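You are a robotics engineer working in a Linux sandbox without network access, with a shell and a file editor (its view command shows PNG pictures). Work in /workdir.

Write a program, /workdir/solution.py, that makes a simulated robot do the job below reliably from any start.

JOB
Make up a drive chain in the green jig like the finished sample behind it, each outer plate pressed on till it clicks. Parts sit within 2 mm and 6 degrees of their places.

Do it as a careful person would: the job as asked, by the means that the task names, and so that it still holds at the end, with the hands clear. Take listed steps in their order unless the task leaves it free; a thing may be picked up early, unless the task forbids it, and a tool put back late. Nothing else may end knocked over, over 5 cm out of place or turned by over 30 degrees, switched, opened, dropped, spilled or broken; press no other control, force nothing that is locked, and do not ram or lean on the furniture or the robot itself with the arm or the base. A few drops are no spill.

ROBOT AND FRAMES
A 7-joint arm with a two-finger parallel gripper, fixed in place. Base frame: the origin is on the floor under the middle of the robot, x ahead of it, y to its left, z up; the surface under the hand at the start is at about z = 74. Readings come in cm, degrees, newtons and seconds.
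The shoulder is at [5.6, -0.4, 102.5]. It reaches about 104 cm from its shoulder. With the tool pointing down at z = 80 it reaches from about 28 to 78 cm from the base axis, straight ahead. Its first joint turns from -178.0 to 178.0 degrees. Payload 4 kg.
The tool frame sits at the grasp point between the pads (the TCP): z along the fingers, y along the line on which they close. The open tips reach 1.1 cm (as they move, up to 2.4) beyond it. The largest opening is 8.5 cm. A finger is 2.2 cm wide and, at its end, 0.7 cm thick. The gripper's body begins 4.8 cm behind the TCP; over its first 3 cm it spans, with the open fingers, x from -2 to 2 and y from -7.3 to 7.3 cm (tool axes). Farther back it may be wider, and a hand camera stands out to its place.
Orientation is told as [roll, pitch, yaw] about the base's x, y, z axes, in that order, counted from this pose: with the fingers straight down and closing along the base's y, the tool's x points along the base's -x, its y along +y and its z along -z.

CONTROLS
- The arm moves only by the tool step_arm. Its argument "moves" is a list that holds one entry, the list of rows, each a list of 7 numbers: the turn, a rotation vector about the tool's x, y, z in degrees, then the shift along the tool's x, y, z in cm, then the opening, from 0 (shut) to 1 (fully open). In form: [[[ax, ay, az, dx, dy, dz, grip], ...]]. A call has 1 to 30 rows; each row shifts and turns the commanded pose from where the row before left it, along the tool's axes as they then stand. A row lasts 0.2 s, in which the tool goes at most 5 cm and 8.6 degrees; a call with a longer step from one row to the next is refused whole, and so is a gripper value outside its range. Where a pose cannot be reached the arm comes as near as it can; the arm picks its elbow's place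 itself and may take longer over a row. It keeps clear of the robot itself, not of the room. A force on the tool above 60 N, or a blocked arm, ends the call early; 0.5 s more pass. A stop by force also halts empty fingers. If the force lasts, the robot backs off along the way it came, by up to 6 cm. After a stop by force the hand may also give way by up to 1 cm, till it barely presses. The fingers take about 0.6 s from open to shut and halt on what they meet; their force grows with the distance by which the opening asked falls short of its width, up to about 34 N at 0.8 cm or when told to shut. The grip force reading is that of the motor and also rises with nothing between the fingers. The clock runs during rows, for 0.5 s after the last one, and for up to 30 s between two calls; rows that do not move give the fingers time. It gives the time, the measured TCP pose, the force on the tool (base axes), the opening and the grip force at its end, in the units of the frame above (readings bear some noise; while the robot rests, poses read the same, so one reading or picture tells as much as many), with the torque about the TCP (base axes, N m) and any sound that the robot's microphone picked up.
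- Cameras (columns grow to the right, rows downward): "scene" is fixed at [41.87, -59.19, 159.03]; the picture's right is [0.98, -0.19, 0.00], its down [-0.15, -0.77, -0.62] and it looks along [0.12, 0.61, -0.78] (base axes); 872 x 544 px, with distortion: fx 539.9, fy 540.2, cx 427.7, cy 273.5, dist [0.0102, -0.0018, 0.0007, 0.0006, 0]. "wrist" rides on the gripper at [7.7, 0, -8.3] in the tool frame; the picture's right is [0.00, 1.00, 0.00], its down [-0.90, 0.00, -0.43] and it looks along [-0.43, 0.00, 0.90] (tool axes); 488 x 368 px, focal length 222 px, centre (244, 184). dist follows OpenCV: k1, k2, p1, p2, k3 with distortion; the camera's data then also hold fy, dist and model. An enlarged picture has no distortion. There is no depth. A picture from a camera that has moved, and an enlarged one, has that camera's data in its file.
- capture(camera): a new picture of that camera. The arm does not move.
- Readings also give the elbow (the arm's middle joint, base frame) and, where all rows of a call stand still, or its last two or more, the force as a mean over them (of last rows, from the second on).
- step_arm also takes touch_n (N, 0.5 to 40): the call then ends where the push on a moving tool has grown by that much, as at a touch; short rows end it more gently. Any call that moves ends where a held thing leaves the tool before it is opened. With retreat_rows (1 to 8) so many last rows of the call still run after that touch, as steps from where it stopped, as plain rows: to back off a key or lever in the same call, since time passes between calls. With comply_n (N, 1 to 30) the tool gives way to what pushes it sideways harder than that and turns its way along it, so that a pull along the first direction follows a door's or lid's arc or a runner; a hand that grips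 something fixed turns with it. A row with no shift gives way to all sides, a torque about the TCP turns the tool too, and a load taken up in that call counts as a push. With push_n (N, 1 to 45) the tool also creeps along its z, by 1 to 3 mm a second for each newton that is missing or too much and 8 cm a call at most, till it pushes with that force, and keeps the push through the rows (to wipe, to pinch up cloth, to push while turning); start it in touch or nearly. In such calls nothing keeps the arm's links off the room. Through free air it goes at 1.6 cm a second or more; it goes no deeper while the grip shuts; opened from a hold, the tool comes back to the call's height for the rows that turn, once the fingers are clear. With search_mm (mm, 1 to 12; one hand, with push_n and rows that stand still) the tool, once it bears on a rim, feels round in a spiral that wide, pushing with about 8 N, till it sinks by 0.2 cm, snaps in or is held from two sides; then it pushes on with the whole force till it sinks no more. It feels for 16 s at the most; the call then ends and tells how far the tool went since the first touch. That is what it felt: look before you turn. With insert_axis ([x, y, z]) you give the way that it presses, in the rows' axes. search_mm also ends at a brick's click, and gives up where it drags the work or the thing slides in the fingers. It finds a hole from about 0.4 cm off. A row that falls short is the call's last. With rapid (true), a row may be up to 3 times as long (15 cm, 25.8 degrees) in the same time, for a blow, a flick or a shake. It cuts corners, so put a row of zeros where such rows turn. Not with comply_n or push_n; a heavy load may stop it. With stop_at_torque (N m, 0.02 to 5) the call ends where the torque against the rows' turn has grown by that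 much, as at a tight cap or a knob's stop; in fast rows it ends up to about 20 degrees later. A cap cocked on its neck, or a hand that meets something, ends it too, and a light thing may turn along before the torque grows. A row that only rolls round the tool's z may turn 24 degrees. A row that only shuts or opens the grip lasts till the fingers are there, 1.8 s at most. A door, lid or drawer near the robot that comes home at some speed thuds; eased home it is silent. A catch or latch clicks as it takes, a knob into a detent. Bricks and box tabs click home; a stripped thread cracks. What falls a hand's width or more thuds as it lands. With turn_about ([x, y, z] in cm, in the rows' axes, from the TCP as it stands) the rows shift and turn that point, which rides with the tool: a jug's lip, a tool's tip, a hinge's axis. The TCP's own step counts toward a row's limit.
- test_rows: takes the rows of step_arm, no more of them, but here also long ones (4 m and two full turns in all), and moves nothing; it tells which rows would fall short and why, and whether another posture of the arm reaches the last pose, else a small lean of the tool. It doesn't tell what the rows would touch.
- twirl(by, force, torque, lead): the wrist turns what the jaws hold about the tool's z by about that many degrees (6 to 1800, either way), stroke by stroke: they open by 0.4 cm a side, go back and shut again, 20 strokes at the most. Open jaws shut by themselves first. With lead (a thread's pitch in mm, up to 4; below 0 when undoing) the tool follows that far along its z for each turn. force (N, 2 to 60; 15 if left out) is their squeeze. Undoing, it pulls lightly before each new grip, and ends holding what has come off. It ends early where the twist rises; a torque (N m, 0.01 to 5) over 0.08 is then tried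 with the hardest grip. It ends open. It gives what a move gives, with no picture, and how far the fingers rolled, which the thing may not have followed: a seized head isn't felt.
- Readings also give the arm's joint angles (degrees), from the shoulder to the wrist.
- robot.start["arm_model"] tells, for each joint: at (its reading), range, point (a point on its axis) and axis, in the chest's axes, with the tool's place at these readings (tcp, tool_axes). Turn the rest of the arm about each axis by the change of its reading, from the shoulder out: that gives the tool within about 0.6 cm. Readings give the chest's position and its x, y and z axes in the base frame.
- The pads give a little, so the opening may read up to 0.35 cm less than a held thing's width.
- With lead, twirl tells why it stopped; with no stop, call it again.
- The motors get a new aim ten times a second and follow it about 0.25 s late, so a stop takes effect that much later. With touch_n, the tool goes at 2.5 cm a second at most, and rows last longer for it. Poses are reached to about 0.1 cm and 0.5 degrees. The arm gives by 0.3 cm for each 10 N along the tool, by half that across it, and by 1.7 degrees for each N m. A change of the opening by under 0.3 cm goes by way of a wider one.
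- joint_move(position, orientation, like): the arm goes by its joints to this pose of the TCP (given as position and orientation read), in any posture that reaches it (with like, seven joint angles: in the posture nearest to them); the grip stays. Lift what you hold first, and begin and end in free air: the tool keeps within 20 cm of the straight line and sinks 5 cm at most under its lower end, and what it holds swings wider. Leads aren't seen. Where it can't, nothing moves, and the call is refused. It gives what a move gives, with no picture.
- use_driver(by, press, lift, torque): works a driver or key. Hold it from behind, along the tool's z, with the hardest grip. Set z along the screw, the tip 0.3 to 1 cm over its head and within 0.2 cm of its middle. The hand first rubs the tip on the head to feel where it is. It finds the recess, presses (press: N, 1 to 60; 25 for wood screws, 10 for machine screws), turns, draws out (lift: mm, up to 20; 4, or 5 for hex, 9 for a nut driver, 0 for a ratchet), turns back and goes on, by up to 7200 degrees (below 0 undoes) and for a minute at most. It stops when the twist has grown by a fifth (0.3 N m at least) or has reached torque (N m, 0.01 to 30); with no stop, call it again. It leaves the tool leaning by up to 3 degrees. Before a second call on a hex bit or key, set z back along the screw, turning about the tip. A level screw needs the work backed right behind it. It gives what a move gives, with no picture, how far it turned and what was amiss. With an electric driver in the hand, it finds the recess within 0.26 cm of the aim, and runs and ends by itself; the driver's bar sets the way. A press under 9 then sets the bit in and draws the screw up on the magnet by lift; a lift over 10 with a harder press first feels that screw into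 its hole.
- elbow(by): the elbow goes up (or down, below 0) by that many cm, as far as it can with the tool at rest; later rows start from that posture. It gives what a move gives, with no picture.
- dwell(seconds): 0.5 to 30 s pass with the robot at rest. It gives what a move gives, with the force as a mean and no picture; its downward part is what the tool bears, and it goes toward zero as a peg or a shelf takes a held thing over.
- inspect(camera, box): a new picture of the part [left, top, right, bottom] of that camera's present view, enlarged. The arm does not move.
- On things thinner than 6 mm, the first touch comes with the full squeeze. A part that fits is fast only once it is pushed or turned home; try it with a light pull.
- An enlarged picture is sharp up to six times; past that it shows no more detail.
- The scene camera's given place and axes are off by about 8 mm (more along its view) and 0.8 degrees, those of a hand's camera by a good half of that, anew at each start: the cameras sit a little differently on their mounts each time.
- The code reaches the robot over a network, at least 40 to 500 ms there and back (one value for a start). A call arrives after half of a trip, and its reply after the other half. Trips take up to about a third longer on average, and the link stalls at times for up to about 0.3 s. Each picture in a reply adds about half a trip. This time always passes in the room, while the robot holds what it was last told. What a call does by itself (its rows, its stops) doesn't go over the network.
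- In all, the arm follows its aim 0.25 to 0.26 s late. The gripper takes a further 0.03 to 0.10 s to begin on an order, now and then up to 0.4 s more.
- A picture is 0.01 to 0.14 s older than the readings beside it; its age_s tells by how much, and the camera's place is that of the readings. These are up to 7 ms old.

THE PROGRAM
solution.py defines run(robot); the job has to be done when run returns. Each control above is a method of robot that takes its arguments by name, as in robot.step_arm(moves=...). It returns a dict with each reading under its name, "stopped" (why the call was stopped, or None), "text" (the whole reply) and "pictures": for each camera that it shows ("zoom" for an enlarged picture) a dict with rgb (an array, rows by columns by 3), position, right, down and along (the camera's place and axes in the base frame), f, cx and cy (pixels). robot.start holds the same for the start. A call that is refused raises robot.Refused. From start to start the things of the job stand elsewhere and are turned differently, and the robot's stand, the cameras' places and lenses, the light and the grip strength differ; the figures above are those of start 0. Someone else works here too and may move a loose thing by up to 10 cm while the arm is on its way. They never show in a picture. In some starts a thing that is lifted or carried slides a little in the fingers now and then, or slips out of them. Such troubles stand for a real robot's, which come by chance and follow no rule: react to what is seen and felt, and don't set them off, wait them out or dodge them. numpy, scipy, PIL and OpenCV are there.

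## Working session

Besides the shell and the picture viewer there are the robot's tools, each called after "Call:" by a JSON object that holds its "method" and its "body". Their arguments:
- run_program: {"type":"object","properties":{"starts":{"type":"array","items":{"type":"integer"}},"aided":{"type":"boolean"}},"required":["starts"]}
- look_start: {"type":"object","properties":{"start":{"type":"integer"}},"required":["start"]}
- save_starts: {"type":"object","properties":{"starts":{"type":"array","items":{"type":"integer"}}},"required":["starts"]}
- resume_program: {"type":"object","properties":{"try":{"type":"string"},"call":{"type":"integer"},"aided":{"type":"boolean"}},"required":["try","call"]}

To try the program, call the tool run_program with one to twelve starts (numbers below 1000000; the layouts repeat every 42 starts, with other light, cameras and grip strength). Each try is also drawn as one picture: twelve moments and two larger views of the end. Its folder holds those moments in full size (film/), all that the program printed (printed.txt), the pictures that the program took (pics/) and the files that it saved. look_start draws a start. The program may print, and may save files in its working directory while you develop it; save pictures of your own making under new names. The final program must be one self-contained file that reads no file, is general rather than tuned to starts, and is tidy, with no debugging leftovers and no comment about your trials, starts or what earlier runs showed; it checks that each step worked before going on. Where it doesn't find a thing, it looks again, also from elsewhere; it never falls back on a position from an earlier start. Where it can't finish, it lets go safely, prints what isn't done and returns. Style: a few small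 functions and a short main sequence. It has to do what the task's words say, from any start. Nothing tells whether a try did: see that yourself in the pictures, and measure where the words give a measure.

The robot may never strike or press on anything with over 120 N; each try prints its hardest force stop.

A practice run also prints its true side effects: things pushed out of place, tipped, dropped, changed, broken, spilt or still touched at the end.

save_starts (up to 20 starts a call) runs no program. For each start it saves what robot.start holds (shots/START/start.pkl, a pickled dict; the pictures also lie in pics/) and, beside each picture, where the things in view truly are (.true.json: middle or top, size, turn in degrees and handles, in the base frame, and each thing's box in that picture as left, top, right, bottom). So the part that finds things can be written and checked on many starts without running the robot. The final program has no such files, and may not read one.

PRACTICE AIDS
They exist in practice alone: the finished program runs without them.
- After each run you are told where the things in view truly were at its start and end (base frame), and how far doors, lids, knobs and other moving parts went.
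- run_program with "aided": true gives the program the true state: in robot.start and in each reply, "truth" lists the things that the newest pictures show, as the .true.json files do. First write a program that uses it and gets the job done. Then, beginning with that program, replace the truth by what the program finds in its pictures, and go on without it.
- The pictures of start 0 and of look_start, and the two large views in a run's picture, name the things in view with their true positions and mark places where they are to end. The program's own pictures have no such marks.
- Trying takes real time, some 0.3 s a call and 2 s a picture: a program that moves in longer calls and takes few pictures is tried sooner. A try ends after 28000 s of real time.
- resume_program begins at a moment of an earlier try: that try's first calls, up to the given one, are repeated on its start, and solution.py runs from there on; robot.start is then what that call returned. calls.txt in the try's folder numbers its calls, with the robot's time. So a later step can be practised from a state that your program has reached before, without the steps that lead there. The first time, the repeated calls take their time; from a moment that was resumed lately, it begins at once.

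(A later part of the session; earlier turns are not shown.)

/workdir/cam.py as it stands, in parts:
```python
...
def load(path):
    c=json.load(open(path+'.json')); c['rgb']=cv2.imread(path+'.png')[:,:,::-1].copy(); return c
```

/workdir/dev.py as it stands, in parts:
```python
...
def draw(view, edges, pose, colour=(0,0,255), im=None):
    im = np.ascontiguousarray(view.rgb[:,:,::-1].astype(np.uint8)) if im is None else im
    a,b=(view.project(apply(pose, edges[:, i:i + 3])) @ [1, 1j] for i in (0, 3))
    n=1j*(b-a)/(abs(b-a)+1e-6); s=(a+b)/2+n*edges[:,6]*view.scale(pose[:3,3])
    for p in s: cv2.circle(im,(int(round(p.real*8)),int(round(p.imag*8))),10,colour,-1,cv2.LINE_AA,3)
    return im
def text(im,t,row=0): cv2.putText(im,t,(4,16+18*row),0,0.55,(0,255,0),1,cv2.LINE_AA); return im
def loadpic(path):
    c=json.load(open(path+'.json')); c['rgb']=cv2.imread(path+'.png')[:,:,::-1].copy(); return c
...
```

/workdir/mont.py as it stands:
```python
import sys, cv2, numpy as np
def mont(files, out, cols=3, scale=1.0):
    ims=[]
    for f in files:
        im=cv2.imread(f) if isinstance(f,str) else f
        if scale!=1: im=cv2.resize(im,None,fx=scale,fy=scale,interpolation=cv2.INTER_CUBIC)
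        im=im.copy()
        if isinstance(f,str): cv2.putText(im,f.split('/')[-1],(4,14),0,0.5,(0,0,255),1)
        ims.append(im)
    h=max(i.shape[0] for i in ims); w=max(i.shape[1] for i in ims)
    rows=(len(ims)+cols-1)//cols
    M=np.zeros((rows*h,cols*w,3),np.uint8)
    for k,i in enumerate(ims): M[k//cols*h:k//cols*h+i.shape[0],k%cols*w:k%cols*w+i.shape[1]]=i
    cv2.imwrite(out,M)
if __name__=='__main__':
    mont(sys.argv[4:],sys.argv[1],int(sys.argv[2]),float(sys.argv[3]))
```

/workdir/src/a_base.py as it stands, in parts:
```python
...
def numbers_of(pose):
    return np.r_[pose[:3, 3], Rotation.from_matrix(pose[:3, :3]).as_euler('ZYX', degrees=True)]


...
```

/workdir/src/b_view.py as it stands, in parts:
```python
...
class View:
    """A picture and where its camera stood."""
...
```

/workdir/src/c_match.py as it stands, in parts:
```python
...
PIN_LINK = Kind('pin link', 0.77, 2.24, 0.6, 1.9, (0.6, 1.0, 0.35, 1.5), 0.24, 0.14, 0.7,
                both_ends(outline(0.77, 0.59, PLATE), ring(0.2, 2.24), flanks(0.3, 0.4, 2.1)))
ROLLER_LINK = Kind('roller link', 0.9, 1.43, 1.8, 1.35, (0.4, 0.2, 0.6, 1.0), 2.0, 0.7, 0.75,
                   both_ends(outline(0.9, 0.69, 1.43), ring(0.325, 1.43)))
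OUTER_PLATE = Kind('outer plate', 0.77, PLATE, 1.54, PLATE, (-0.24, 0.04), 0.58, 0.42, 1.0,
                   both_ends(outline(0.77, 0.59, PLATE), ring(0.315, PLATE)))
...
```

```bash
cd /workdir && cat src/f_survey.py src/g_plan.py
```

```text
# ---------------------------------------------------------------- finding the loose parts

Part = namedtuple('Part', 'kind pose')
Box = namedtuple('Box', 'pose low high')


def block(pose, length, width, height):
    return Box(pose, np.array([-length / 2, -width / 2, 0]), np.array([length / 2, width / 2, height]))


def fixtures(jig):
    """The jig and the sample with its sign, as boxes."""
    sample = jig @ shift(0, 15)
    bolts = [block(base @ shift(x, y * side), 1.2, 1.2, 1.35)
             for base, y in ((jig, 2.4), (sample, 3.0)) for x in (-13.4, 13.4) for side in (-1, 1)]
    sign = block(jig @ shift(0, 17.3, 1.0) @ turn(roll=-23), 20.4, 0.4, 4.9)
    return [block(jig, 28.8, 6.8, LABEL[2]), block(jig, 24, 2.4, WALL_Z), block(sample, 28.9, 8, 0.8),
            block(sample, 22.8, 1.8, 3.1), sign] + bolts


def blobs(view, boxes):
    """Pixels at which something of a part's size stands out from the table and the blue rail."""
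    _, yellow, blue, level = view.tints()
    level = np.uint8(np.clip(128 + 64 * np.log(level + 0.02), 0, 255))
    shade = (level - cv2.medianBlur(level, 61).astype(float)) / 64
    on_rail = cv2.dilate(np.uint8(blue > 0.2), np.ones((7, 7))) > 0
    odd = np.float32((yellow > 0.25) | (shade > 0.35) | (shade < -0.22) & ~on_rail)
    odd[FINGER_ROW:] = 0
    for box in boxes:
        rim = view.project(apply(box.pose, corners(box.low - 0.15, box.high + 0.15)))
        cv2.fillConvexPoly(odd, cv2.convexHull(np.int32(rim.clip(-9999, 9999))), 0)
    density = cv2.GaussianBlur(odd, (0, 0), 5)
    rows, columns = np.nonzero((density > 0.22) & (density == cv2.dilate(density, np.ones((21, 21)))))
    return np.column_stack([columns, rows])[np.argsort(-density[rows, columns])]


def rail_points(view):
    blue = cv2.morphologyEx(np.uint8(view.tints()[2][:FINGER_ROW] > 0.25), cv2.MORPH_OPEN, np.ones((3, 3)))
    return view.on_plane(np.argwhere(blue)[:, ::-1], TABLE_Z + 0.3)[:, :2]


def fit_rail(points):
    """The rail's pose from points all over it."""
    points = points[norm(points - np.median(points, axis=0), axis=1) < 24]
    yaw = heading(np.linalg.eigh(np.cov(points.T))[1][:, 1])
    middle = np.percentile(points @ turn(yaw)[:2, :2], [0.5, 99.5], axis=0).mean(0)
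    return turn(yaw) @ shift(*middle, TABLE_Z)


class Bench:
    """What is known to lie on the table."""

    def __init__(self, arm, jig):
        self.arm, self.jig = arm, jig
        self.rail = None
        self.loose, self.fitted, self.table_spots = [], [], []

    def on_rail(self, pose):
        return self.rail is not None and (abs((inv(self.rail) @ pose)[:2, 3]) < (16.5, 1.2)).all()

    def boxes(self, without=None):
        parts = [part for part in self.loose + self.fitted if part is not without]
        boxes = [block(pose, PITCH + 2 * kind.lobe, 2 * kind.lobe, kind.height) for kind, pose in parts]
        if self.rail is not None:
            boxes.append(block(self.rail, 32, 3.2, 0.3))
            if without is None or not self.on_rail(without.pose):
                boxes.append(block(self.rail, 32, 1.0, RIB_Z))
        return boxes + fixtures(self.jig)

    def identify(self, view, pixel):
        """The part that shows about this pixel, or None."""
        options = [(PIN_LINK, 0), (ROLLER_LINK, 0), (OUTER_PLATE, 0)]
        if self.on_rail(shift(*view.on_plane(pixel, TABLE_Z + RIB_Z))):
            options[2] = (OUTER_PLATE, RIB_Z)
        best, found = 0.65, None
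        for kind, z in options:
            x, y, _ = view.on_plane(pixel, TABLE_Z + z + min(kind.height / 2, 0.7))
            score, pose = match(view, kind.edges, shift(x, y, TABLE_Z + z), (1.8, 1.8, 0, 90, 0, 0), 6000)
            if score / kind.usual > best:
                best, found = score / kind.usual, Part(kind, pose)
        return found

    def scan(self, place, distance=24):
        """Looks down on a place and notes the parts about it that are not known yet."""
        self.arm.travel(viewpoint(place, distance))
        view = self.arm.look()
        for pixel in blobs(view, fixtures(self.jig)):
            spot = shift(*view.on_plane(pixel, TABLE_Z + 0.9))
            near = (abs((inv(place) @ spot)[:2, 3]) < (17, 36)).all()
            if near and all(apart(spot, part.pose) > 2.2 for part in self.loose + self.fitted):
                zoom = self.arm.look(spot)
                part = self.identify(zoom, zoom.project(spot[:3, 3]))
                if part and all(apart(part.pose, other.pose) > 1.4 for other in self.loose):
                    self.loose.append(part)

    def find_rail(self):
        points = []
        for x in (-9, 9):
            self.arm.travel(viewpoint(self.jig @ shift(x, -8), 28))
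            points.append(rail_points(self.arm.look()))
        self.rail = fit_rail(np.vstack(points)) if len(np.vstack(points)) > 300 else None

    def survey(self, places):
        self.arm.grip(FULL_OPENING)
        self.find_rail()
        self.loose = []
        for x, y, spin in places:
            self.scan(self.jig @ shift(x, y) @ turn(spin))
        self.table_spots += [part.pose[:3, 3] for part in self.loose]

# ---------------------------------------------------------------- choosing a grasp

Grasp = namedtuple('Grasp', 'cost tool opening square')


def hand_shape(width, opening):
    """The closing hand as blocks in the tool's frame: x from, x to, |y| from, |y| to, z down to."""
    side = opening / 2
    return np.array([[-1.1, 1.1, width / 2, side + 0.7, TIP], [-0.8, 0.8, side, side + 1.4, 1.8],
                     [-1.6, 1.6, 0, side + 3.4, -0.9], [-2.1, 2.1, 0, side + 4.5, -2.8],
                     [-2.2, 2.2, 0, 7.3, -4.3], [-5.8, 10.4, 0, 2.6, -7.3], [-4.4, 4.4, 0, 4.9, -7.3]])


def tops(boxes):
    """Points all over the boxes' upper faces."""
    grids = [(pose, [np.linspace(a, b, int((b - a) / 0.4) + 2) for a, b in zip(low[:2], high)], high[2])
             for pose, low, high in boxes]
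    return np.vstack([apply(pose, table_grid(*spans, z)).reshape(-1, 3) for pose, spans, z in grids])


def is_clear(tool, shape, points):
    """Whether the hand keeps off the table and the points on its way in along its own axis."""
    if not reachable(tool):
        return False
    x, y, z = apply(inv(tool), points).T
    for x0, x1, y0, y1, z1 in shape:
        lowest = apply(tool, corners((x0, -y1, z1), (x1, y1, z1)))[:, 2].min()
        gaps = np.max([x0 - x, x - x1, y0 - abs(y), abs(y) - y1, z - z1], axis=0)
        if lowest < TABLE_Z + 0.03 or (gaps < 0.12).any():
            return False
    return True


def ways_to_take(kind):
    """Grasps in an upright part's frame; only a square one, straight down across it, serves to fit it."""
    for spin, lean, (rank, lift), lobe in product(range(0, 360, 15), range(-50, 51, 5),
                                                  enumerate(kind.lifts), (0, -1, 1)):
        along, across = abs(np.cos(np.radians(spin))), abs(np.sin(np.radians(spin)))
        slope, deep = np.tan(np.radians(abs(lean))), kind.pinch - lift
        near = -deep * slope
        far = min(deep / max(slope, 1e-6), 2.2 * np.hypot(1, slope) + near)
        if far - near < max(0.8, 1.7 * along * (lobe == 0)) or lobe and across > 0.55:
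            continue
        side = 1 if lean < 0 else -1
        corner = shift(lobe * PITCH / 2) @ turn(spin) @ shift(-side * (near + far) / 2, 0, lift)
        square = lean == 0 and spin % 180 == 0 and lobe == 0
        yield Grasp(rank + abs(lean) / 5 + 20 * (not square) + 6 * along * across + 20 * abs(lobe),
                    corner @ turn(pitch=lean) @ DOWN @ shift(-side * 1.1, 0, -TIP),
                    max(kind.width, 1.0) + PITCH * across * (lobe == 0) + 0.9, square)


GRASPS = {kind.name: sorted(ways_to_take(kind), key=lambda grasp: grasp.cost)
          for kind in (PIN_LINK, ROLLER_LINK, OUTER_PLATE)}


def plan_grasp(bench, part):
    """The easiest grasp that the hand has room for, or None."""
    points = tops(bench.boxes(without=part))
    points = points[norm(points - part.pose[:3, 3], axis=1) < 20]
    found = []
    for grasp in GRASPS[part.kind.name]:
        if found and grasp.cost > found[0].cost + 1:
            break
        tool = part.pose @ grasp.tool
        if is_clear(tool, hand_shape(part.kind.width, grasp.opening), points):
            if abs(bench.arm.turns_to(tool)[1]) < 155:
                found.append(grasp)
    return min(found, key=lambda grasp: abs(bench.arm.turns_to(part.pose @ grasp.tool)[1]), default=None)


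def free_spot(bench, held):
    """A tool pose that stands the held part on the table with room all round it."""
    points = tops(bench.boxes())
    middle = bench.jig[:3, 3]
    spots = [shift(*(spot + share * (middle - spot))[:2], TABLE_Z)
             for spot in bench.table_spots for share in np.arange(0, 0.8, 0.1)]
    shape = hand_shape(held.kind.width, bench.arm.opening + 4)
    here = bench.arm.pose
    for room, spot in product((7, 5, 3.5), sorted(spots, key=lambda spot: apart(spot, here))):
        roomy = norm(points[:, :2] - spot[:2, 3], axis=1).min() > room
        if roomy and 38 < norm(spot[:2, 3] - SHOULDER[:2]) < 68:
            yaw = heading((here @ held.pose)[:2, 0]) + bearing(spot) - bearing(here)
            tool = spot @ turn(yaw) @ inv(held.pose)
            if is_clear(shift(z=0.3) @ tool, shape[2:], points):
                return tool
    raise Trouble('there is no free spot on the table')
```

```bash
cd /workdir && cat src/h_work.py harness.py dev.py odd.py sh.sh; ls runs | head -80
```

```text
# ---------------------------------------------------------------- handling

SURVEYS = ([(x, -2, 0) for x in (-11, 11, 33, -33)],
           [(x, y, 180) for x, y in ((-40, -14), (-16, -14), (16, -14), (40, -14),
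                                     (40, 22), (14, 24), (-14, 24), (-40, 22))])
LOW = 0.3   # a grip width under this means empty fingers


def locate(arm, part, spread):
    """The part measured anew from where the hand stands, or None if it is not there."""
    score, pose = match(arm.look(part.pose @ shift(z=part.kind.height / 2)), part.kind.edges, part.pose, spread)
    return Part(part.kind, pose) if score > 0.65 * part.kind.usual else None


def take(bench, part, grasp):
    """Looks closely at a part and lifts it; gives it in the tool's frame, or None."""
    arm = bench.arm
    bench.loose = [other for other in bench.loose if other is not part]
    arm.opening = grasp.opening
    tool = part.pose @ grasp.tool
    arm.travel(tool @ shift(z=-min(8, (CRUISE_Z - tool[2, 3]) / -tool[2, 2])))
    part = locate(arm, part, (1.0, 1.0, 0, 20, 0, 0))
    if part is None:
        return None
    tool = part.pose @ grasp.tool
    over = tool @ shift(z=-2.6)
    arm.move(over)
    arm.settle(over)
    arm.move(tool, step=0.5, touch_n=6)
    arm.settle(tool)
    held = inv(arm.pose) @ part.pose
    if grasp.square:
        held[:3, :3], held[1, 3] = grasp.tool[:3, :3].T, 0
    if arm.grip(0) < LOW:
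        arm.grip(grasp.opening)
        arm.move(over)
        return None
    arm.move(shift(z=1) @ arm.pose, step=0.5)
    arm.move(arm.pose @ shift(z=-2.5))
    return Part(part.kind, held)


def release(arm, kind):
    arm.grip(arm.reply['grip_width'] + 0.9)
    arm.move(arm.pose @ shift(z=-3), step=1.5)


def set_down(bench, held):
    """Stands the held part on a free spot near the robot."""
    arm = bench.arm
    tool = free_spot(bench, held)
    arm.travel(shift(z=1) @ tool)
    if arm.reply['grip_width'] > LOW:
        arm.move(shift(z=-0.5) @ tool, step=0.2, touch_n=3)
        release(arm, held.kind)
        bench.loose.append(Part(held.kind, tool @ held.pose))


def fetch(bench, kind):
    """Gets a part of this kind squarely into the fingers, shifting it first if it lies awkwardly."""
    surveys = list(SURVEYS)
    for _ in range(8):
        parts = sorted((part for part in bench.loose if part.kind is kind),
                       key=lambda part: norm(part.pose[:2, 3] - SHOULDER[:2]))
        plans = ((part, plan_grasp(bench, part)) for part in parts)
        part, grasp = next((plan for plan in plans if plan[1]), (None, None))
        if part is None:
            if not surveys:
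                break
            bench.survey(surveys.pop(0))
            continue
        held = take(bench, part, grasp)
        if held and grasp.square:
            return held
        if held:
            set_down(bench, held)
    raise Trouble(f'no {kind.name} could be picked up')


def seat(arm, held, slot):
    """Lowers the held part into its place, feeling for it if it catches; tells whether it went in."""
    kind = held.kind
    slot = min((slot, slot @ turn(180)), key=lambda way: abs(arm.turns_to(way @ inv(held.pose))[1]))
    home = slot @ inv(held.pose)
    hover = shift(z=kind.lead + 0.6) @ home
    arm.travel(hover)
    if arm.reply['grip_width'] < LOW:
        return False
    arm.settle(hover)
    locate(arm, Part(kind, arm.pose @ held.pose), (0.6, 0.15, 0.6, 4, 12, 4))
    arm.move(shift(z=-0.3) @ home, step=0.2, touch_n=4, comply_n=2)
    if arm.pose[2, 3] > home[2, 3] + kind.slack:
        arm.play([np.zeros(6)] * 8, push_n=8, search_mm=3)
    arm.depth = arm.pose[2, 3] - home[2, 3]
    release(arm, kind)
    return True


def press(arm, slot):
    """Presses an outer plate home with the fingertips on either side of its pins."""
    arm.grip(0.85)
    home = slot @ shift(z=PLATE) @ DOWN @ shift(z=-TIP)
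    home = min((home, home @ turn(180)), key=lambda way: abs(arm.turns_to(way)[1]))
    arm.move(shift(z=1.0) @ home)
    arm.settle(shift(z=1.0) @ home)
    arm.move(shift(z=-0.3) @ home, step=0.2, touch_n=4, comply_n=2)
    heard = 'snap' in arm.reply['text']
    for force in (15, 30):
        if not heard:
            arm.play([np.zeros(6)] * 4, push_n=force, comply_n=2)
            heard = 'snap' in arm.reply['text']
    arm.move(shift(z=4) @ arm.pose, step=1.5)
    return heard


def slots(jig):
    """Every part's place, in the order of assembly."""
    return ([Part(PIN_LINK, jig @ shift(k * PITCH, 0, POCKET_Z)) for k in range(-4, 5, 2)]
            + [Part(ROLLER_LINK, jig @ shift(k * PITCH, 0, WALL_Z)) for k in range(-5, 6, 2)]
            + [Part(OUTER_PLATE, jig @ shift(k * PITCH, 0, WALL_Z + ROLLER_LINK.height)) for k in range(-4, 5, 2)])


def fit(bench, slot):
    arm = bench.arm
    for _ in range(4):
        if not seat(arm, fetch(bench, slot.kind), slot.pose):
            continue
        found = locate(arm, slot, (0.6, 0.6, 0.6, 10, 12, 12))
        if slot.kind is OUTER_PLATE:
            press(arm, slot.pose)
            found = locate(arm, slot, (0.6, 0.6, 0.6, 10, 12, 12))
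        bench.fitted.append(slot)
        return
    raise Trouble(f'a {slot.kind.name} could not be fitted')


def run(robot):
    arm = Arm(robot)
    try:
        bench = Bench(arm, calibrate(arm, find_jig(arm)))
        for slot in slots(bench.jig):
            fit(bench, slot)
    except Trouble as trouble:
        print('Not done:', trouble)
    arm.move(shift(z=10) @ raised(arm.pose))


# ---- development logging
import pickle as _pk, functools as _ft, time as _tm
np.set_printoptions(precision=2, suppress=True, linewidth=200)
_L = open('log.txt', 'w'); _S = dict(n=0, truth=None, jig=None, t=0, looks=[], ctx='', arm=None)
def _log(*a):
    print(f"[{_S['n']:4d} {_S['t']:6.1f}]", *a, file=_L, flush=True)
class _Spy:
    def __init__(s, robot): s._r = robot; s.start = robot.start; s.Refused = robot.Refused
    def __getattr__(s, name):
        def call(**kw):
            r = getattr(s._r, name)(**kw); _S['n'] += 1; _S['t'] = r.get('time', _S['t'])
            if r.get('truth') is not None and name in ('capture', 'inspect'): _S['truth'] = r['truth']
            if name in ('capture', 'inspect'): _S['pic'] = _S['n']
            else:
                odd = [l[:170] for l in r['text'].split('\n') if not l.startswith(('time', 'position', 'orientation', 'force', 'wrist_t', 'grip_', 'joint', 'elbow', 'chest', 'truth')) and l.strip()]
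                o = {k: v for k, v in kw.items() if k != 'moves'}
                _log('   .', len(kw['moves'][0]) if 'moves' in kw else name, o or '', r['position'], 'F', r['force'], 'w', r['grip_width'], 'j7', r['joint angles'][6], '|'.join(odd))
            return r
        return call
def _true(name, p):
    T = [t for t in _S['truth'] or [] if t['name'] == name]
    if not T: return ''
    t = min(T, key=lambda t: norm(np.array(t['centre']) - p))
    return f"TRUE d{np.array(t['centre']) - p} yaw {t['yaw']} tilt {t['tilt']} z {t['foot_top_z']}"
_match = match
def match(view, edges, guess, spread, *a, **k):
    sc, po = _match(view, edges, guess, spread, *a, **k)
    kind = next((q for q in (PIN_LINK, ROLLER_LINK, OUTER_PLATE) if q.edges is edges), None)
    _S['looks'].append(dict(pic=_S['pic'], pose=view.pose.copy(), kind=kind and kind.name, guess=guess, spread=spread, score=sc, found=po, ctx=_S['ctx'], truth=_S['truth'], tool=_S['arm'].pose.copy(), width=_S['arm'].reply['grip_width']))
    if kind and (_S['ctx'] != 'scan' or sc > 0.6 * kind.usual):
        _log(f"  match {_S['ctx']} {kind.name} {sc:.2f} off", numbers_of(inv(guess) @ po), 'at', numbers_of(po)[:4], _true(kind.name, apply(po, [0, 0, kind.height / 2])))
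    return sc, po
def _wrap(owner, name, show=lambda a, r: ''):
    f = owner[name] if isinstance(owner, dict) else getattr(owner, name)
    @_ft.wraps(f)
    def g(*a, **k):
        old, _S['ctx'] = _S['ctx'], name
        _log('>', name, *[x.kind.name if isinstance(x, Part) else x.name for x in a if isinstance(x, (Part, Kind))])
        r = f(*a, **k); _S['ctx'] = old
        m = show(a, r)
        if m: _log('<', name, m)
        return r
    owner.__setitem__(name, g) if isinstance(owner, dict) else setattr(owner, name, g)
def _cal(a, r):
    _S['jig'] = r
    return f"jig {numbers_of(r)[:4].round(3).tolist()} mount {numbers_of(a[0].mount)}"
_G = globals()
_wrap(_G, 'calibrate', _cal)
_wrap(Bench, 'scan', lambda a, r: ' '.join(p.kind.name[0] for p in a[0].loose))
_wrap(_G, 'take', lambda a, r: f"cost {a[2].cost:.1f} held {r and numbers_of(r.pose)}")
for _n in ('set_down', 'fit', 'seat', 'press', 'recover', 'check', 'fetch'):
    if _n in _G: _wrap(_G, _n, lambda a, r: '' if r is None else str(r)[:60] if not isinstance(r, Part) else '')
_init = Arm.__init__
def _i(s, robot):
    _init(s, robot)
    if _S['arm'] is None: _S['arm'] = s
Arm.__init__ = _i
_run = run
def run(robot):
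    t0 = _tm.time()
    try: _run(_Spy(robot))
    finally:
        _pk.dump(dict(looks=_S['looks'], jig=_S['jig'], mount=_S['arm'].mount), open('looks.pkl', 'wb'))
        _log('real seconds', round(_tm.time() - t0), 'cpu', round(_tm.process_time()))
import glob, pickle, json, time, sys
src=''.join(open(f).read() for f in sorted(glob.glob('/workdir/src/[a-y]_*.py')))
exec(compile(src,'solution_src','exec'))
from mont import mont
def draw(view, edges, pose, colour=(0,0,255), im=None):
    im = np.ascontiguousarray(view.rgb[:,:,::-1].astype(np.uint8)) if im is None else im
    a,b=(view.project(apply(pose, edges[:, i:i + 3])) @ [1, 1j] for i in (0, 3))
    n=1j*(b-a)/(abs(b-a)+1e-6); s=(a+b)/2+n*edges[:,6]*view.scale(pose[:3,3])
    for p in s: cv2.circle(im,(int(round(p.real*8)),int(round(p.imag*8))),10,colour,-1,cv2.LINE_AA,3)
    return im
def text(im,t,row=0): cv2.putText(im,t,(4,16+18*row),0,0.55,(0,255,0),1,cv2.LINE_AA); return im
def loadpic(path):
    c=json.load(open(path+'.json')); c['rgb']=cv2.imread(path+'.png')[:,:,::-1].copy(); return c
np.set_printoptions(precision=2,suppress=True,linewidth=170)
import re,sys
for f in sys.argv[1:]:
    print('==',f.split('/')[1]); L=open(f).read().split('\n'); snaps=0
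    for l in L:
        s=re.sub(' +',' ',l)
        snaps+='heard: snap' in l
        if '   . ' in l:
            rest=l.split(' j7 ')[1].split(' ',1)[1]
            keep=[x for x in rest.split('|') if x and not x.startswith(('mean force','the tool went','heard: snap')) and 'changed by as much' not in x and 'sank and bears' not in x]
            if keep: print(s.split(' F ')[0][:70],'w',l.split(' w ')[1].split()[0],'|'.join(keep)[:110])
        elif ('< take' in l and 'None' in l) or '< seat False' in l or '< press False' in l or 'NOTE' in l: print(s[:200])
    print('  snaps',snaps,'scans',sum('> scan' in l for l in L),'restaged',sum('> set_down' in l for l in L),L[-2][13:])
awk -v a=$2 -v b=$3 '{n=substr($0,2,4)+0} n>=a && n<=b' /workdir/runs/$1/log.txt | grep -v 'match scan' | sed 's/  */ /g; s/; the commanded pose.*//; s/mean force: \[[^]]*\]//; s/stopped in row [0-9]*: the force on.*/TOUCH/' | cut -c1-${4:-200}; echo
003_start0
004_start0
005_start0
006_start0
007_start0
008_start0
009_start0
010_start0
010_start17
010_start2
010_start20
010_start33
010_start5
011_start0
011_start1
012_start10
012_start12
012_start17
012_start2
012_start20
012_start24
012_start3
012_start31
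012_start4
012_start6
012_start7
012_start8
```

```bash
cd /workdir && ls runs/012_start8 runs/012_start8/film; ls runs/012_start8/pics | wc -l; sh sh.sh 012_start8 0 130 170 | head -150
```

```text
runs/012_start8:
calls.txt
film
film.png
log.txt
looks.pkl
pics
printed.txt
solution.py

runs/012_start8/film:
00_0s.png
01_36s.png
02_65s.png
03_102s.png
04_135s.png
05_195s.png
06_244s.png
07_350s.png
08_436s.png
09_602s.png
10_703s.png
11_783s.png
248
[ 1 6.0] . 12 [68.62, 4.47, 95.96] F [1.0, 0.4, 0.1] w 8.52 j7 85.5 
[ 2 6.8] . 1 [68.61, 4.53, 95.98] F [0.1, -1.4, -0.4] w 8.52 j7 85.7 
[ 3 6.8] > calibrate
[ 4 9.8] . 2 [66.52, 6.97, 95.72] F [0.9, 0.9, 0.2] w 8.52 j7 82.5 
[ 5 10.6] . 1 [66.51, 6.97, 95.82] F [-0.7, 0.4, 0.1] w 8.52 j7 83.0 
[ 8 13.9] . 6 [66.58, -4.94, 84.67] F [-0.2, 0.0, 0.1] w 8.52 j7 94.5 
[ 9 14.7] . 1 [66.55, -4.95, 83.65] F [0.6, 0.2, 0.3] w 8.52 j7 94.0 
[ 11 16.2] . 1 [66.63, -4.94, 84.52] F [-0.4, -0.3, -0.1] w 8.52 j7 94.0 
[ 12 18.1] . 6 [58.58, 6.89, 93.02] F [0.2, -0.4, 1.1] w 8.52 j7 81.9 
[ 13 18.9] . 1 [58.56, 7.0, 92.75] F [-0.1, -0.4, -0.3] w 8.52 j7 81.8 
[ 16 22.0] . 6 [66.68, 18.99, 84.36] F [0.5, -0.2, 0.2] w 8.52 j7 72.3 
[ 17 22.9] . 1 [66.42, 18.95, 83.96] F [0.4, -0.3, 0.1] w 8.52 j7 72.2 
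[ 19 24.4] . 1 [66.53, 18.98, 84.5] F [-0.3, -0.1, 0.2] w 8.52 j7 72.2 
[ 20 29.8] . 23 [66.46, 6.99, 95.78] F [-0.4, 0.0, 0.6] w 8.52 j7 -80.9 
[ 21 30.6] . 1 [66.58, 7.03, 95.71] F [0.0, 0.6, 0.4] w 8.52 j7 -80.9 
[ 24 33.9] . 6 [66.68, -5.05, 84.56] F [0.3, 0.0, 0.4] w 8.52 j7 -65.4 
[ 25 34.7] . 1 [66.52, -5.03, 83.75] F [-0.4, 0.2, 0.2] w 8.52 j7 -65.8 
[ 27 36.4] . 1 [66.5, -5.01, 84.54] F [0.6, 0.0, 0.0] w 8.52 j7 -66.1 
[ 28 38.2] . 6 [58.66, 6.98, 92.94] F [0.5, 0.2, 0.0] w 8.52 j7 -77.9 
[ 29 39.2] . 1 [58.43, 7.09, 92.79] F [-0.6, 0.0, -0.6] w 8.52 j7 -76.4 
[ 32 42.7] . 6 [66.67, 19.13, 84.44] F [0.5, -0.3, -0.5] w 8.52 j7 -90.0 
[ 33 43.6] . 1 [66.45, 19.03, 83.94] F [-0.2, -0.2, 0.5] w 8.52 j7 -90.2 
[ 34 43.6] < calibrate jig [69.099, 6.997, 74.0, -90.059] mount [ 0.11 0.1 -0.43 -0.37 -0.15 0.27]
[ 34 43.6] > fit pin link
[ 34 43.6] > fetch pin link
[ 35 45.6] . 1 [66.48, 18.95, 83.92] F [-0.7, -1.0, -0.9] w 8.52 j7 -90.1 
[ 36 46.4] . 1 [66.59, 18.96, 84.46] F [-0.6, -0.1, 0.5] w 8.52 j7 -90.3 
[ 37 51.7] . 23 [60.92, 15.8, 101.9] F [0.4, -1.0, 0.2] w 8.52 j7 74.0 
[ 38 52.5] . 1 [61.18, 16.13, 102.02] F [-0.6, -0.1, 0.2] w 8.52 j7 73.6 
[ 40 54.9] . 7 [61.08, -2.05, 102.0] F [0.2, -0.4, 0.7] w 8.52 j7 92.1 
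[ 41 55.7] . 1 [61.09, -2.04, 101.98] F [0.7, -0.5, 0.7] w 8.52 j7 92.0 
[ 42 55.7] > scan
[ 43 58.2] . 8 [67.12, 18.1, 97.96] F [0.4, -0.8, -0.1] w 8.52 j7 73.6 
[ 44 59.0] . 1 [67.08, 18.11, 98.11] F [0.5, 0.0, -0.4] w 8.52 j7 73.7 
[ 55 59.0] < scan p r p p o o
[ 55 59.0] > scan
[ 56 83.3] . 8 [67.21, -3.93, 97.93] F [-0.4, 0.3, 0.6] w 8.52 j7 94.5 
[ 57 84.2] . 1 [67.06, -4.11, 98.05] F [-0.1, -0.7, -0.2] w 8.52 j7 94.5 
[ 67 84.2] < scan p r p p o o r r r o o o
[ 67 84.2] > scan
[ 68 105.8] . 8 [66.98, -26.12, 97.97] F [-0.7, 0.3, 0.4] w 8.52 j7 113.5 
[ 69 106.7] . 1 [67.05, -25.93, 97.98] F [-0.1, 0.1, 0.0] w 8.52 j7 112.9 
[ 72 106.7] < scan p r p p o o r r r o o o r r
[ 72 106.7] > scan
[ 73 116.8] . 22 [64.31, 38.03, 97.66] F [0.4, 0.0, -0.1] w 8.52 j7 57.3 
[ 74 117.7] . 1 [64.29, 38.2, 97.73] F [0.1, -0.5, 0.1] w 8.52 j7 57.2 
[ 77 117.7] < scan p r p p o o r r r o o o r r p p
[ 77 117.7] > take pin link
[ 78 127.0] . 21 [56.41, 23.44, 84.57] F [0.0, 1.0, 0.1] w 1.91 j7 -69.3 
[ 79 127.8] . 1 [56.59, 23.33, 84.43] F [-0.4, 0.1, -0.3] w 1.91 j7 -69.1 
[ 80 127.8] match take pin link 0.94 off [ 0.03 -0.05 0. 0.08 0. 0. ] at [ 56.48 23.37 74. -63.82] TRUE d[ 0.02 0.03 -0.02] yaw -64.0 tilt 0 z [74.0, 76.2]
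[ 81 129.6] . 2 [56.47, 23.33, 79.74] F [0.9, -0.1, 0.8] w 1.91 j7 -67.7 
[ 82 131.5] . 6 {'touch_n': 6} [56.47, 23.55, 76.9] F [-0.2, 0.2, -0.6] w 1.91 j7 -66.7 
[ 83 132.3] . 1 {'comply_n': 25} [56.49, 23.42, 77.06] F [0.0, 0.6, 0.3] w 1.91 j7 -66.6 
[ 84 133.4] . 1 [56.51, 23.36, 77.05] F [0.4, 0.5, 0.4] w 0.6 j7 -66.5 
[ 85 134.6] . 3 [56.42, 23.34, 78.13] F [0.2, -0.9, 0.3] w 0.6 j7 -66.9 
[ 86 135.5] . 1 [56.28, 23.42, 80.6] F [-0.3, 0.0, -1.3] w 0.6 j7 -67.9 
[ 86 135.5] < take cost 0.0 held [ 0.04 0. 3.06 -0. 0. 180. ]
[ 86 135.5] > seat pin link
[ 87 136.5] . 2 [56.36, 23.34, 84.32] F [-0.3, -0.4, -0.6] w 0.6 j7 -69.2 
[ 88 138.5] . 6 [69.22, 14.55, 84.61] F [-0.1, -0.2, -0.1] w 0.6 j7 -87.4 
[ 89 139.6] . 2 [69.06, 14.79, 80.33] F [-1.0, 0.3, 0.3] w 0.6 j7 -85.8 
[ 90 140.4] . 1 {'comply_n': 25} [69.12, 14.53, 80.25] F [-0.3, 0.9, 0.5] w 0.6 j7 -85.8 
[ 91 141.3] . 1 {'comply_n': 25} [69.08, 14.7, 80.32] F [-0.9, -1.0, -0.2] w 0.6 j7 -85.4 
[ 92 141.3] match seat pin link 0.42 off [ 0.08 0.02 0.41 0.66 7.33 -0.34] at [ 69.09 14.58 77.67 -89.06] TRUE d[-0.01 0.36 -0.38] yaw -90.0 tilt 0 z [77.3, 79.5]
[ 93 143.9] . 6 {'touch_n': 4, 'comply_n': 2} [69.18, 14.66, 79.66] F [0.2, 0.7, 0.7] w 0.6 j7 -85.0 TOUCH
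[ 94 155.9] . 8 {'push_n': 8, 'search_mm': 3} [69.05, 14.53, 79.44] F [-0.9, -0.3, 1.0] w 0.6 j7 -86.1 |the tool went since the first touch: [-0.16, -0.12, -0.21]|stopped
[ 95 156.9] . 1 [69.09, 14.56, 79.42] F [-0.5, -0.6, -0.6] w 1.47 j7 -86.2 
[ 96 158.2] . 2 [69.14, 14.6, 82.43] F [-0.6, 0.7, -0.5] w 1.47 j7 -87.0 
[ 96 158.2] < seat True
[ 97 158.2] match fit pin link 0.76 off [-0.13 -0.04 -0.23 -0.42 1.24 0.61] at [ 69.06 14.75 76.17 -90.48] TRUE d[-0.05 -0.12 0.21] yaw -90.0 tilt 0 z [76.4, 78.6]
[ 97 158.2] > fit pin link
[ 97 158.2] > fetch pin link
[ 97 158.2] > take pin link
[ 98 160.4] . 1 [69.14, 14.62, 84.45] F [0.9, -0.7, 0.1] w 1.89 j7 -87.6 
[ 99 162.4] . 7 [62.36, 31.97, 84.54] F [0.2, -0.7, -0.5] w 1.89 j7 -68.1 
[ 100 163.3] . 1 [62.27, 32.15, 84.48] F [-0.6, 0.2, 0.4] w 1.89 j7 -68.1 
[ 101 163.3] match take pin link 0.98 off [-0. -0.03 0. -0.18 0. 0. ] at [ 62.25 32.07 74. -50.79] TRUE d[-0.05 0.03 -0.02] yaw 129.0 tilt 0 z [74.0, 76.2]
[ 102 165.3] . 2 [62.33, 31.93, 79.43] F [0.1, 0.3, 0.1] w 1.89 j7 -65.6 
[ 103 166.1] . 1 {'comply_n': 25} [62.33, 32.03, 79.67] F [-0.2, 0.1, -0.1] w 1.89 j7 -66.1 
[ 104 167.0] . 1 {'comply_n': 25} [62.22, 32.13, 79.53] F [1.0, 0.5, -0.1] w 1.89 j7 -66.8 
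[ 105 167.9] . 1 {'comply_n': 25} [62.23, 32.03, 79.64] F [0.4, 0.1, 0.3] w 1.89 j7 -66.3 
[ 106 169.8] . 6 {'touch_n': 6} [62.27, 32.18, 77.07] F [0.6, -0.1, 0.6] w 1.89 j7 -66.4 
[ 107 170.6] . 1 {'comply_n': 25} [62.23, 32.06, 77.01] F [-0.3, -0.1, -0.1] w 1.89 j7 -65.7 
[ 108 171.7] . 1 [62.24, 32.03, 76.97] F [0.6, 0.3, 0.0] w 0.61 j7 -65.3 
[ 109 172.7] . 2 [62.26, 31.95, 77.95] F [0.0, -0.7, -0.4] w 0.61 j7 -65.4 
[ 110 173.7] . 1 [62.2, 31.89, 80.41] F [0.3, 0.1, 0.9] w 0.61 j7 -65.8 
[ 110 173.7] < take cost 0.0 held [ -0. 0. 3.01 -0. 0. 180. ]
[ 110 173.7] > seat pin link
[ 111 174.8] . 2 [62.11, 32.13, 84.47] F [0.2, 0.9, -1.7] w 0.61 j7 -67.5 
[ 112 177.0] . 8 [69.12, 10.83, 84.56] F [-1.6, 0.6, -0.6] w 0.61 j7 -82.6 
[ 113 178.1] . 2 [69.22, 10.6, 80.22] F [-0.3, -0.5, -0.5] w 0.61 j7 -81.9 
[ 114 179.0] . 1 {'comply_n': 25} [69.0, 10.81, 80.22] F [-0.4, -0.5, -1.0] w 0.61 j7 -82.0 
[ 115 179.8] . 1 {'comply_n': 25} [69.17, 10.84, 80.26] F [0.6, 0.0, -0.1] w 0.61 j7 -82.3 
[ 116 180.7] . 1 {'comply_n': 25} [69.05, 10.81, 80.24] F [-0.2, 0.2, -0.2] w 0.61 j7 -82.1 
[ 117 180.7] match seat pin link 0.52 off [ 0.22 0.02 0.36 0.25 -0.48 -0.31] at [ 69.07 10.59 77.59 -89.75] TRUE d[ 0.02 0.3 -0.21] yaw 90.0 tilt 0 z [77.3, 79.6]
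[ 118 183.2] . 6 {'touch_n': 4, 'comply_n': 2} [69.07, 10.81, 79.48] F [-0.1, 0.0, 0.3] w 0.61 j7 -81.9 TOUCH
[ 119 184.2] . 1 [69.07, 10.81, 79.48] F [0.0, 1.0, 0.6] w 1.48 j7 -81.9 
[ 120 185.5] . 3 [69.07, 10.84, 82.49] F [0.1, 0.0, 0.2] w 1.48 j7 -82.8 
[ 120 185.5] < seat True
[ 121 185.5] match fit pin link 0.75 off [-0.06 -0.08 -0.09 -0.39 1.1 0.85] at [ 69.02 10.86 76.31 -90.45] TRUE d[-0. -0.04 0.07] yaw 90.0 tilt 0 z [76.4, 78.6]
[ 121 185.5] > fit pin link
[ 121 185.5] > fetch pin link
[ 121 185.5] > take pin link
[ 122 187.1] . 1 [69.11, 10.77, 84.59] F [0.1, -0.1, -1.0] w 1.88 j7 -83.3 
[ 123 190.3] . 12 [56.87, 42.63, 84.29] F [-0.3, 0.3, 0.1] w 1.88 j7 -83.6 
[ 124 191.2] . 1 [57.1, 42.66, 84.55] F [0.6, -0.2, -0.3] w 1.88 j7 -83.7 
[ 125 191.2] match take pin link 0.95 off [-0.05 -0.04 0. -0.28 0. 0. ] at [ 56.96 42.65 74. -55.96] TRUE d[-0.06 -0.05 -0.02] yaw 124.0 tilt 0 z [74.0, 76.2]
[ 126 192.9] . 2 [57.03, 42.63, 79.78] F [0.3, -1.0, 1.0] w 1.88 j7 -83.4 
[ 127 193.8] . 1 {'comply_n': 25} [56.98, 42.61, 79.5] F [0.3, 0.1, -0.7] w 1.88 j7 -82.8 
[ 128 195.4] . 5 {'touch_n': 6} [56.98, 42.71, 77.06] F [0.6, 0.1, -0.1] w 1.88 j7 -83.1 
[ 129 196.5] . 1 [56.96, 42.7, 77.02] F [-0.7, 0.1, 0.4] w 0.62 j7 -83.1 
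[ 130 197.7] . 3 [56.94, 42.65, 78.08] F [0.0, -0.5, 0.2] w 0.62 j7 -83.2 
```

View /workdir/start0/pics/000_scene.png

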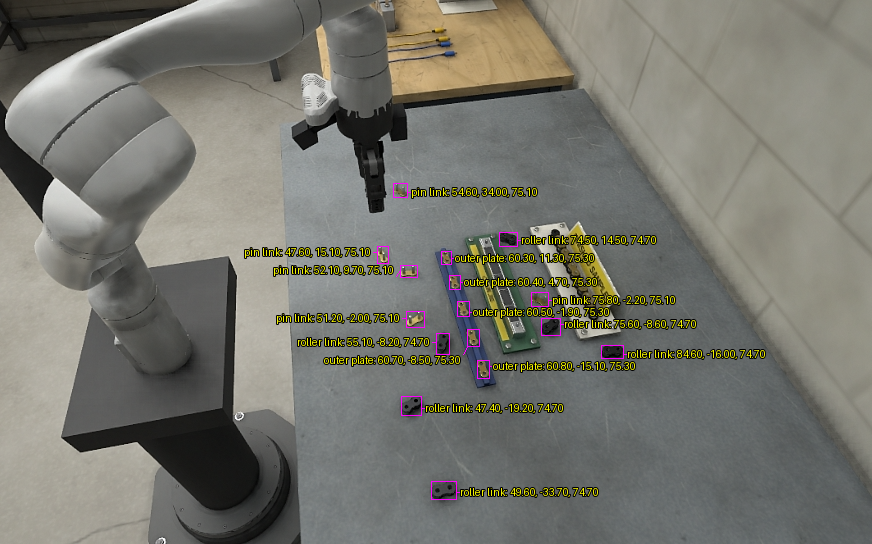

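```bash
cd /workdir && cat > t7.py <<'EOF'
exec(open('dev.py').read())
for d in sorted(glob.glob('runs/01[12]_start*')):
    D=pickle.load(open(d+'/looks.pkl','rb'))
    L=[l for l in D['looks'] if l['ctx']=='calibrate']
    T=[t for l in L for t in (l['truth'] or []) if 'jig' in t['name']]
    print(d, len(L), 'jig',numbers_of(D['jig'])[:4].round(3).tolist(),'mount',numbers_of(D['mount']), T[0] if T else None)
print(set(t['name'] for l in D['looks'] for t in (l['truth'] or [])))
print(L[0])
EOF
OMP_NUM_THREADS=1 python3 t7.py | cut -c1-420 | head -50; ls runs/012_start8/pics | head -20; cat runs/012_start8/pics/006_zoom.json
```

```text
runs/011_start0 12 jig [69.009, 1.963, 74.0, -90.011] mount [-0.16 -0.05 -0.27 -0.02 -0.07  0.25] None
runs/011_start1 12 jig [64.086, 7.0, 74.0, -89.955] mount [ 0.24 -0.47  0.41 -0.29 -0.17  0.03] None
runs/012_start10 12 jig [64.056, 6.981, 74.0, -89.978] mount [ 0.14 -0.58 -0.59 -0.05  0.03  0.16] None
runs/012_start12 12 jig [69.107, 12.004, 74.0, -89.97] mount [ 0.36 -0.06  1.05 -0.26  0.33  0.61] None
runs/012_start17 12 jig [69.013, 11.997, 74.0, -90.004] mount [ 0.24 -0.16  0.14 -0.04 -0.17  0.16] None
runs/012_start2 12 jig [64.075, 36.969, 74.0, -89.991] mount [-0.01 -0.1   0.61  0.17  0.06 -0.03] None
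runs/012_start20 12 jig [36.076, -54.432, 74.0, -135.013] mount [-0.55 -0.27 -0.55  0.55 -0.15 -0.14] None
runs/012_start24 12 jig [69.073, 12.044, 74.0, -89.984] mount [-0.08 -0.27 -0.4  -0.01  0.35 -0.14] None
runs/012_start3 12 jig [64.061, 1.955, 74.0, -89.99] mount [-0.15  0.39  0.44  0.52 -0.48 -0.18] None
runs/012_start31 12 jig [36.118, -54.471, 74.0, -135.032] mount [-0.11 -0.35  0.91 -0.32 -0.17  0.33] None
runs/012_start4 12 jig [64.08, 16.994, 74.0, -90.015] mount [-0.35  0.16  0.54 -0.14 -0.11  0.83] None
runs/012_start6 12 jig [69.112, 11.964, 74.0, -90.172] mount [-0.11 -0.13  1.17  0.3   0.14  0.36] None
runs/012_start7 12 jig [69.07, -2.972, 74.0, -89.956] mount [ 0.14  0.23 -0.32  0.75  0.1   0.05] None
runs/012_start8 12 jig [69.099, 6.997, 74.0, -90.059] mount [ 0.11  0.1  -0.43 -0.37 -0.15  0.27] None
{'pin link', 'outer plate', 'roller link'}
{'pic': 6, 'pose': array([[  1.  ,   0.  ,   0.  ,  66.52],
       [  0.  ,  -0.9 ,  -0.43,  14.68],
       [  0.  ,   0.43,  -0.9 , 104.13],
       [  0.  ,   0.  ,   0.  ,   1.  ]]), 'kind': None, 'guess': array([[-0.  ,  1.  ,  0.  , 66.55],
       [-1.  , -0.  ,  0.  , -5.  ],
       [ 0.  ,  0.  ,  1.  , 74.82],
       [ 0.  ,  0.  ,  0.  ,  1.  ]]), 'spread': (1.8, 1.8, 0, 6, 0, 0), 'score': np.float64(1.0499299428252415), 'found': array([[-0.01,  1.  ,  0.  , 66.59],
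       [-1.  , -0.01,  0.  , -5.01],
       [ 0.  ,  0.  ,  1.  , 74.82],
       [ 0.  ,  0.  ,  0.  ,  1.  ]]), 'ctx': 'calibrate', 'truth': [{'name': 'pin link', 'centre': [79.4, 22.9, 75.1], 'size': [3.5, 1.6, 2.2], 'yaw': -123.0, 'tilt': 0, 'foot_top_z': [74.0, 76.2]}, {'name': 'pin link', 'centre': [56.5, 23.4, 75.1], 'size': [3.5, 1.6, 2.2], 'yaw': -64.0, 'tilt': 0, 'foot_top_z': [74.0, 76.2]}, {'name': 'pin link', 'centre': [62.2, 32.1, 75.1], 'size': [3.5, 1.6, 2.2], 'yaw': 129.0, 
       [ 1.  ,  0.  , -0.  ,  6.97],
       [-0.  ,  0.  , -1.  , 95.82],
       [ 0.  ,  0.  ,  0.  ,  1.  ]]), 'width': 8.52}
000_scene.json
000_scene.png
000_wrist.json
000_wrist.png
004_wrist.json
004_wrist.png
007_zoom.json
007_zoom.png
008_zoom.json
008_zoom.png
012_zoom.json
012_zoom.png
017_zoom.json
017_zoom.png
018_zoom.json
018_zoom.png
021_zoom.json
021_zoom.png
027_zoom.json
027_zoom.pngcat: runs/012_start8/pics/006_zoom.json: No such file or directory
```

```bash
cd /workdir && cat mont.py && cat >> dev.py <<'EOF'
def looks_of(d):
    """logged matches with their pictures"""
    D=pickle.load(open(d+'/looks.pkl','rb'))
    files=sorted(glob.glob(d+'/pics/*.json'))
    files=[f[:-5] for f in files if not f.split('/')[-1].startswith('000')]
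    pos=np.array([json.load(open(f+'.json'))['position'] for f in files]); 
    order=sorted(set(l['pic'] for l in D['looks'])); j=0; where={}
    for l in D['looks']:
        if l['pic'] not in where:
            told=l['pose']@inv(D['mount']) if l['ctx']!='calibrate' else l['pose']
            while j<len(files) and not (norm(pos[j]-told[:3,3])<0.03 and files[j].endswith('zoom')): j+=1
            where[l['pic']]=files[j] if j<len(files) else None; j+=1
        l['file']=where[l['pic']]
    return D
def view_of(D,l): return View(loadpic(l['file']),D['mount'])
EOF
cat > t8.py <<'EOF'
exec(open('dev.py').read())
ims=[]
for d in ['runs/012_start8','runs/012_start3','runs/012_start24']:
    D=looks_of(d); L=[l for l in D['looks'] if l['ctx']=='fit']
    print(d,[l['file'] is not None for l in L].count(True),len(L))
    for i in (2,7,13,14):
        l=L[i]; v=view_of(D,l); K={k.name:k for k in (PIN_LINK,ROLLER_LINK,OUTER_PLATE)}[l['kind']]
        ims.append(text(draw(v,K.edges[::3],l['guess']),f"{l['kind']} {l['score']:.2f}"))
h=[np.hstack(ims[i:i+4]) for i in range(0,12,4)]
cv2.imwrite('m.png',cv2.resize(np.vstack(h),None,fx=0.85,fy=0.85,interpolation=cv2.INTER_AREA)); print(ims[0].shape)
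EOF
OMP_NUM_THREADS=1 python3 t8.py
```

```text
import sys, cv2, numpy as np
def mont(files, out, cols=3, scale=1.0):
    ims=[]
    for f in files:
        im=cv2.imread(f) if isinstance(f,str) else f
        if scale!=1: im=cv2.resize(im,None,fx=scale,fy=scale,interpolation=cv2.INTER_CUBIC)
        im=im.copy()
        if isinstance(f,str): cv2.putText(im,f.split('/')[-1],(4,14),0,0.5,(0,0,255),1)
        ims.append(im)
    h=max(i.shape[0] for i in ims); w=max(i.shape[1] for i in ims)
    rows=(len(ims)+cols-1)//cols
    M=np.zeros((rows*h,cols*w,3),np.uint8)
    for k,i in enumerate(ims): M[k//cols*h:k//cols*h+i.shape[0],k%cols*w:k%cols*w+i.shape[1]]=i
    cv2.imwrite(out,M)
if __name__=='__main__':
    mont(sys.argv[4:],sys.argv[1],int(sys.argv[2]),float(sys.argv[3]))
runs/012_start8 21 21
runs/012_start3 21 21
runs/012_start24 21 21
(368, 488, 3)
```

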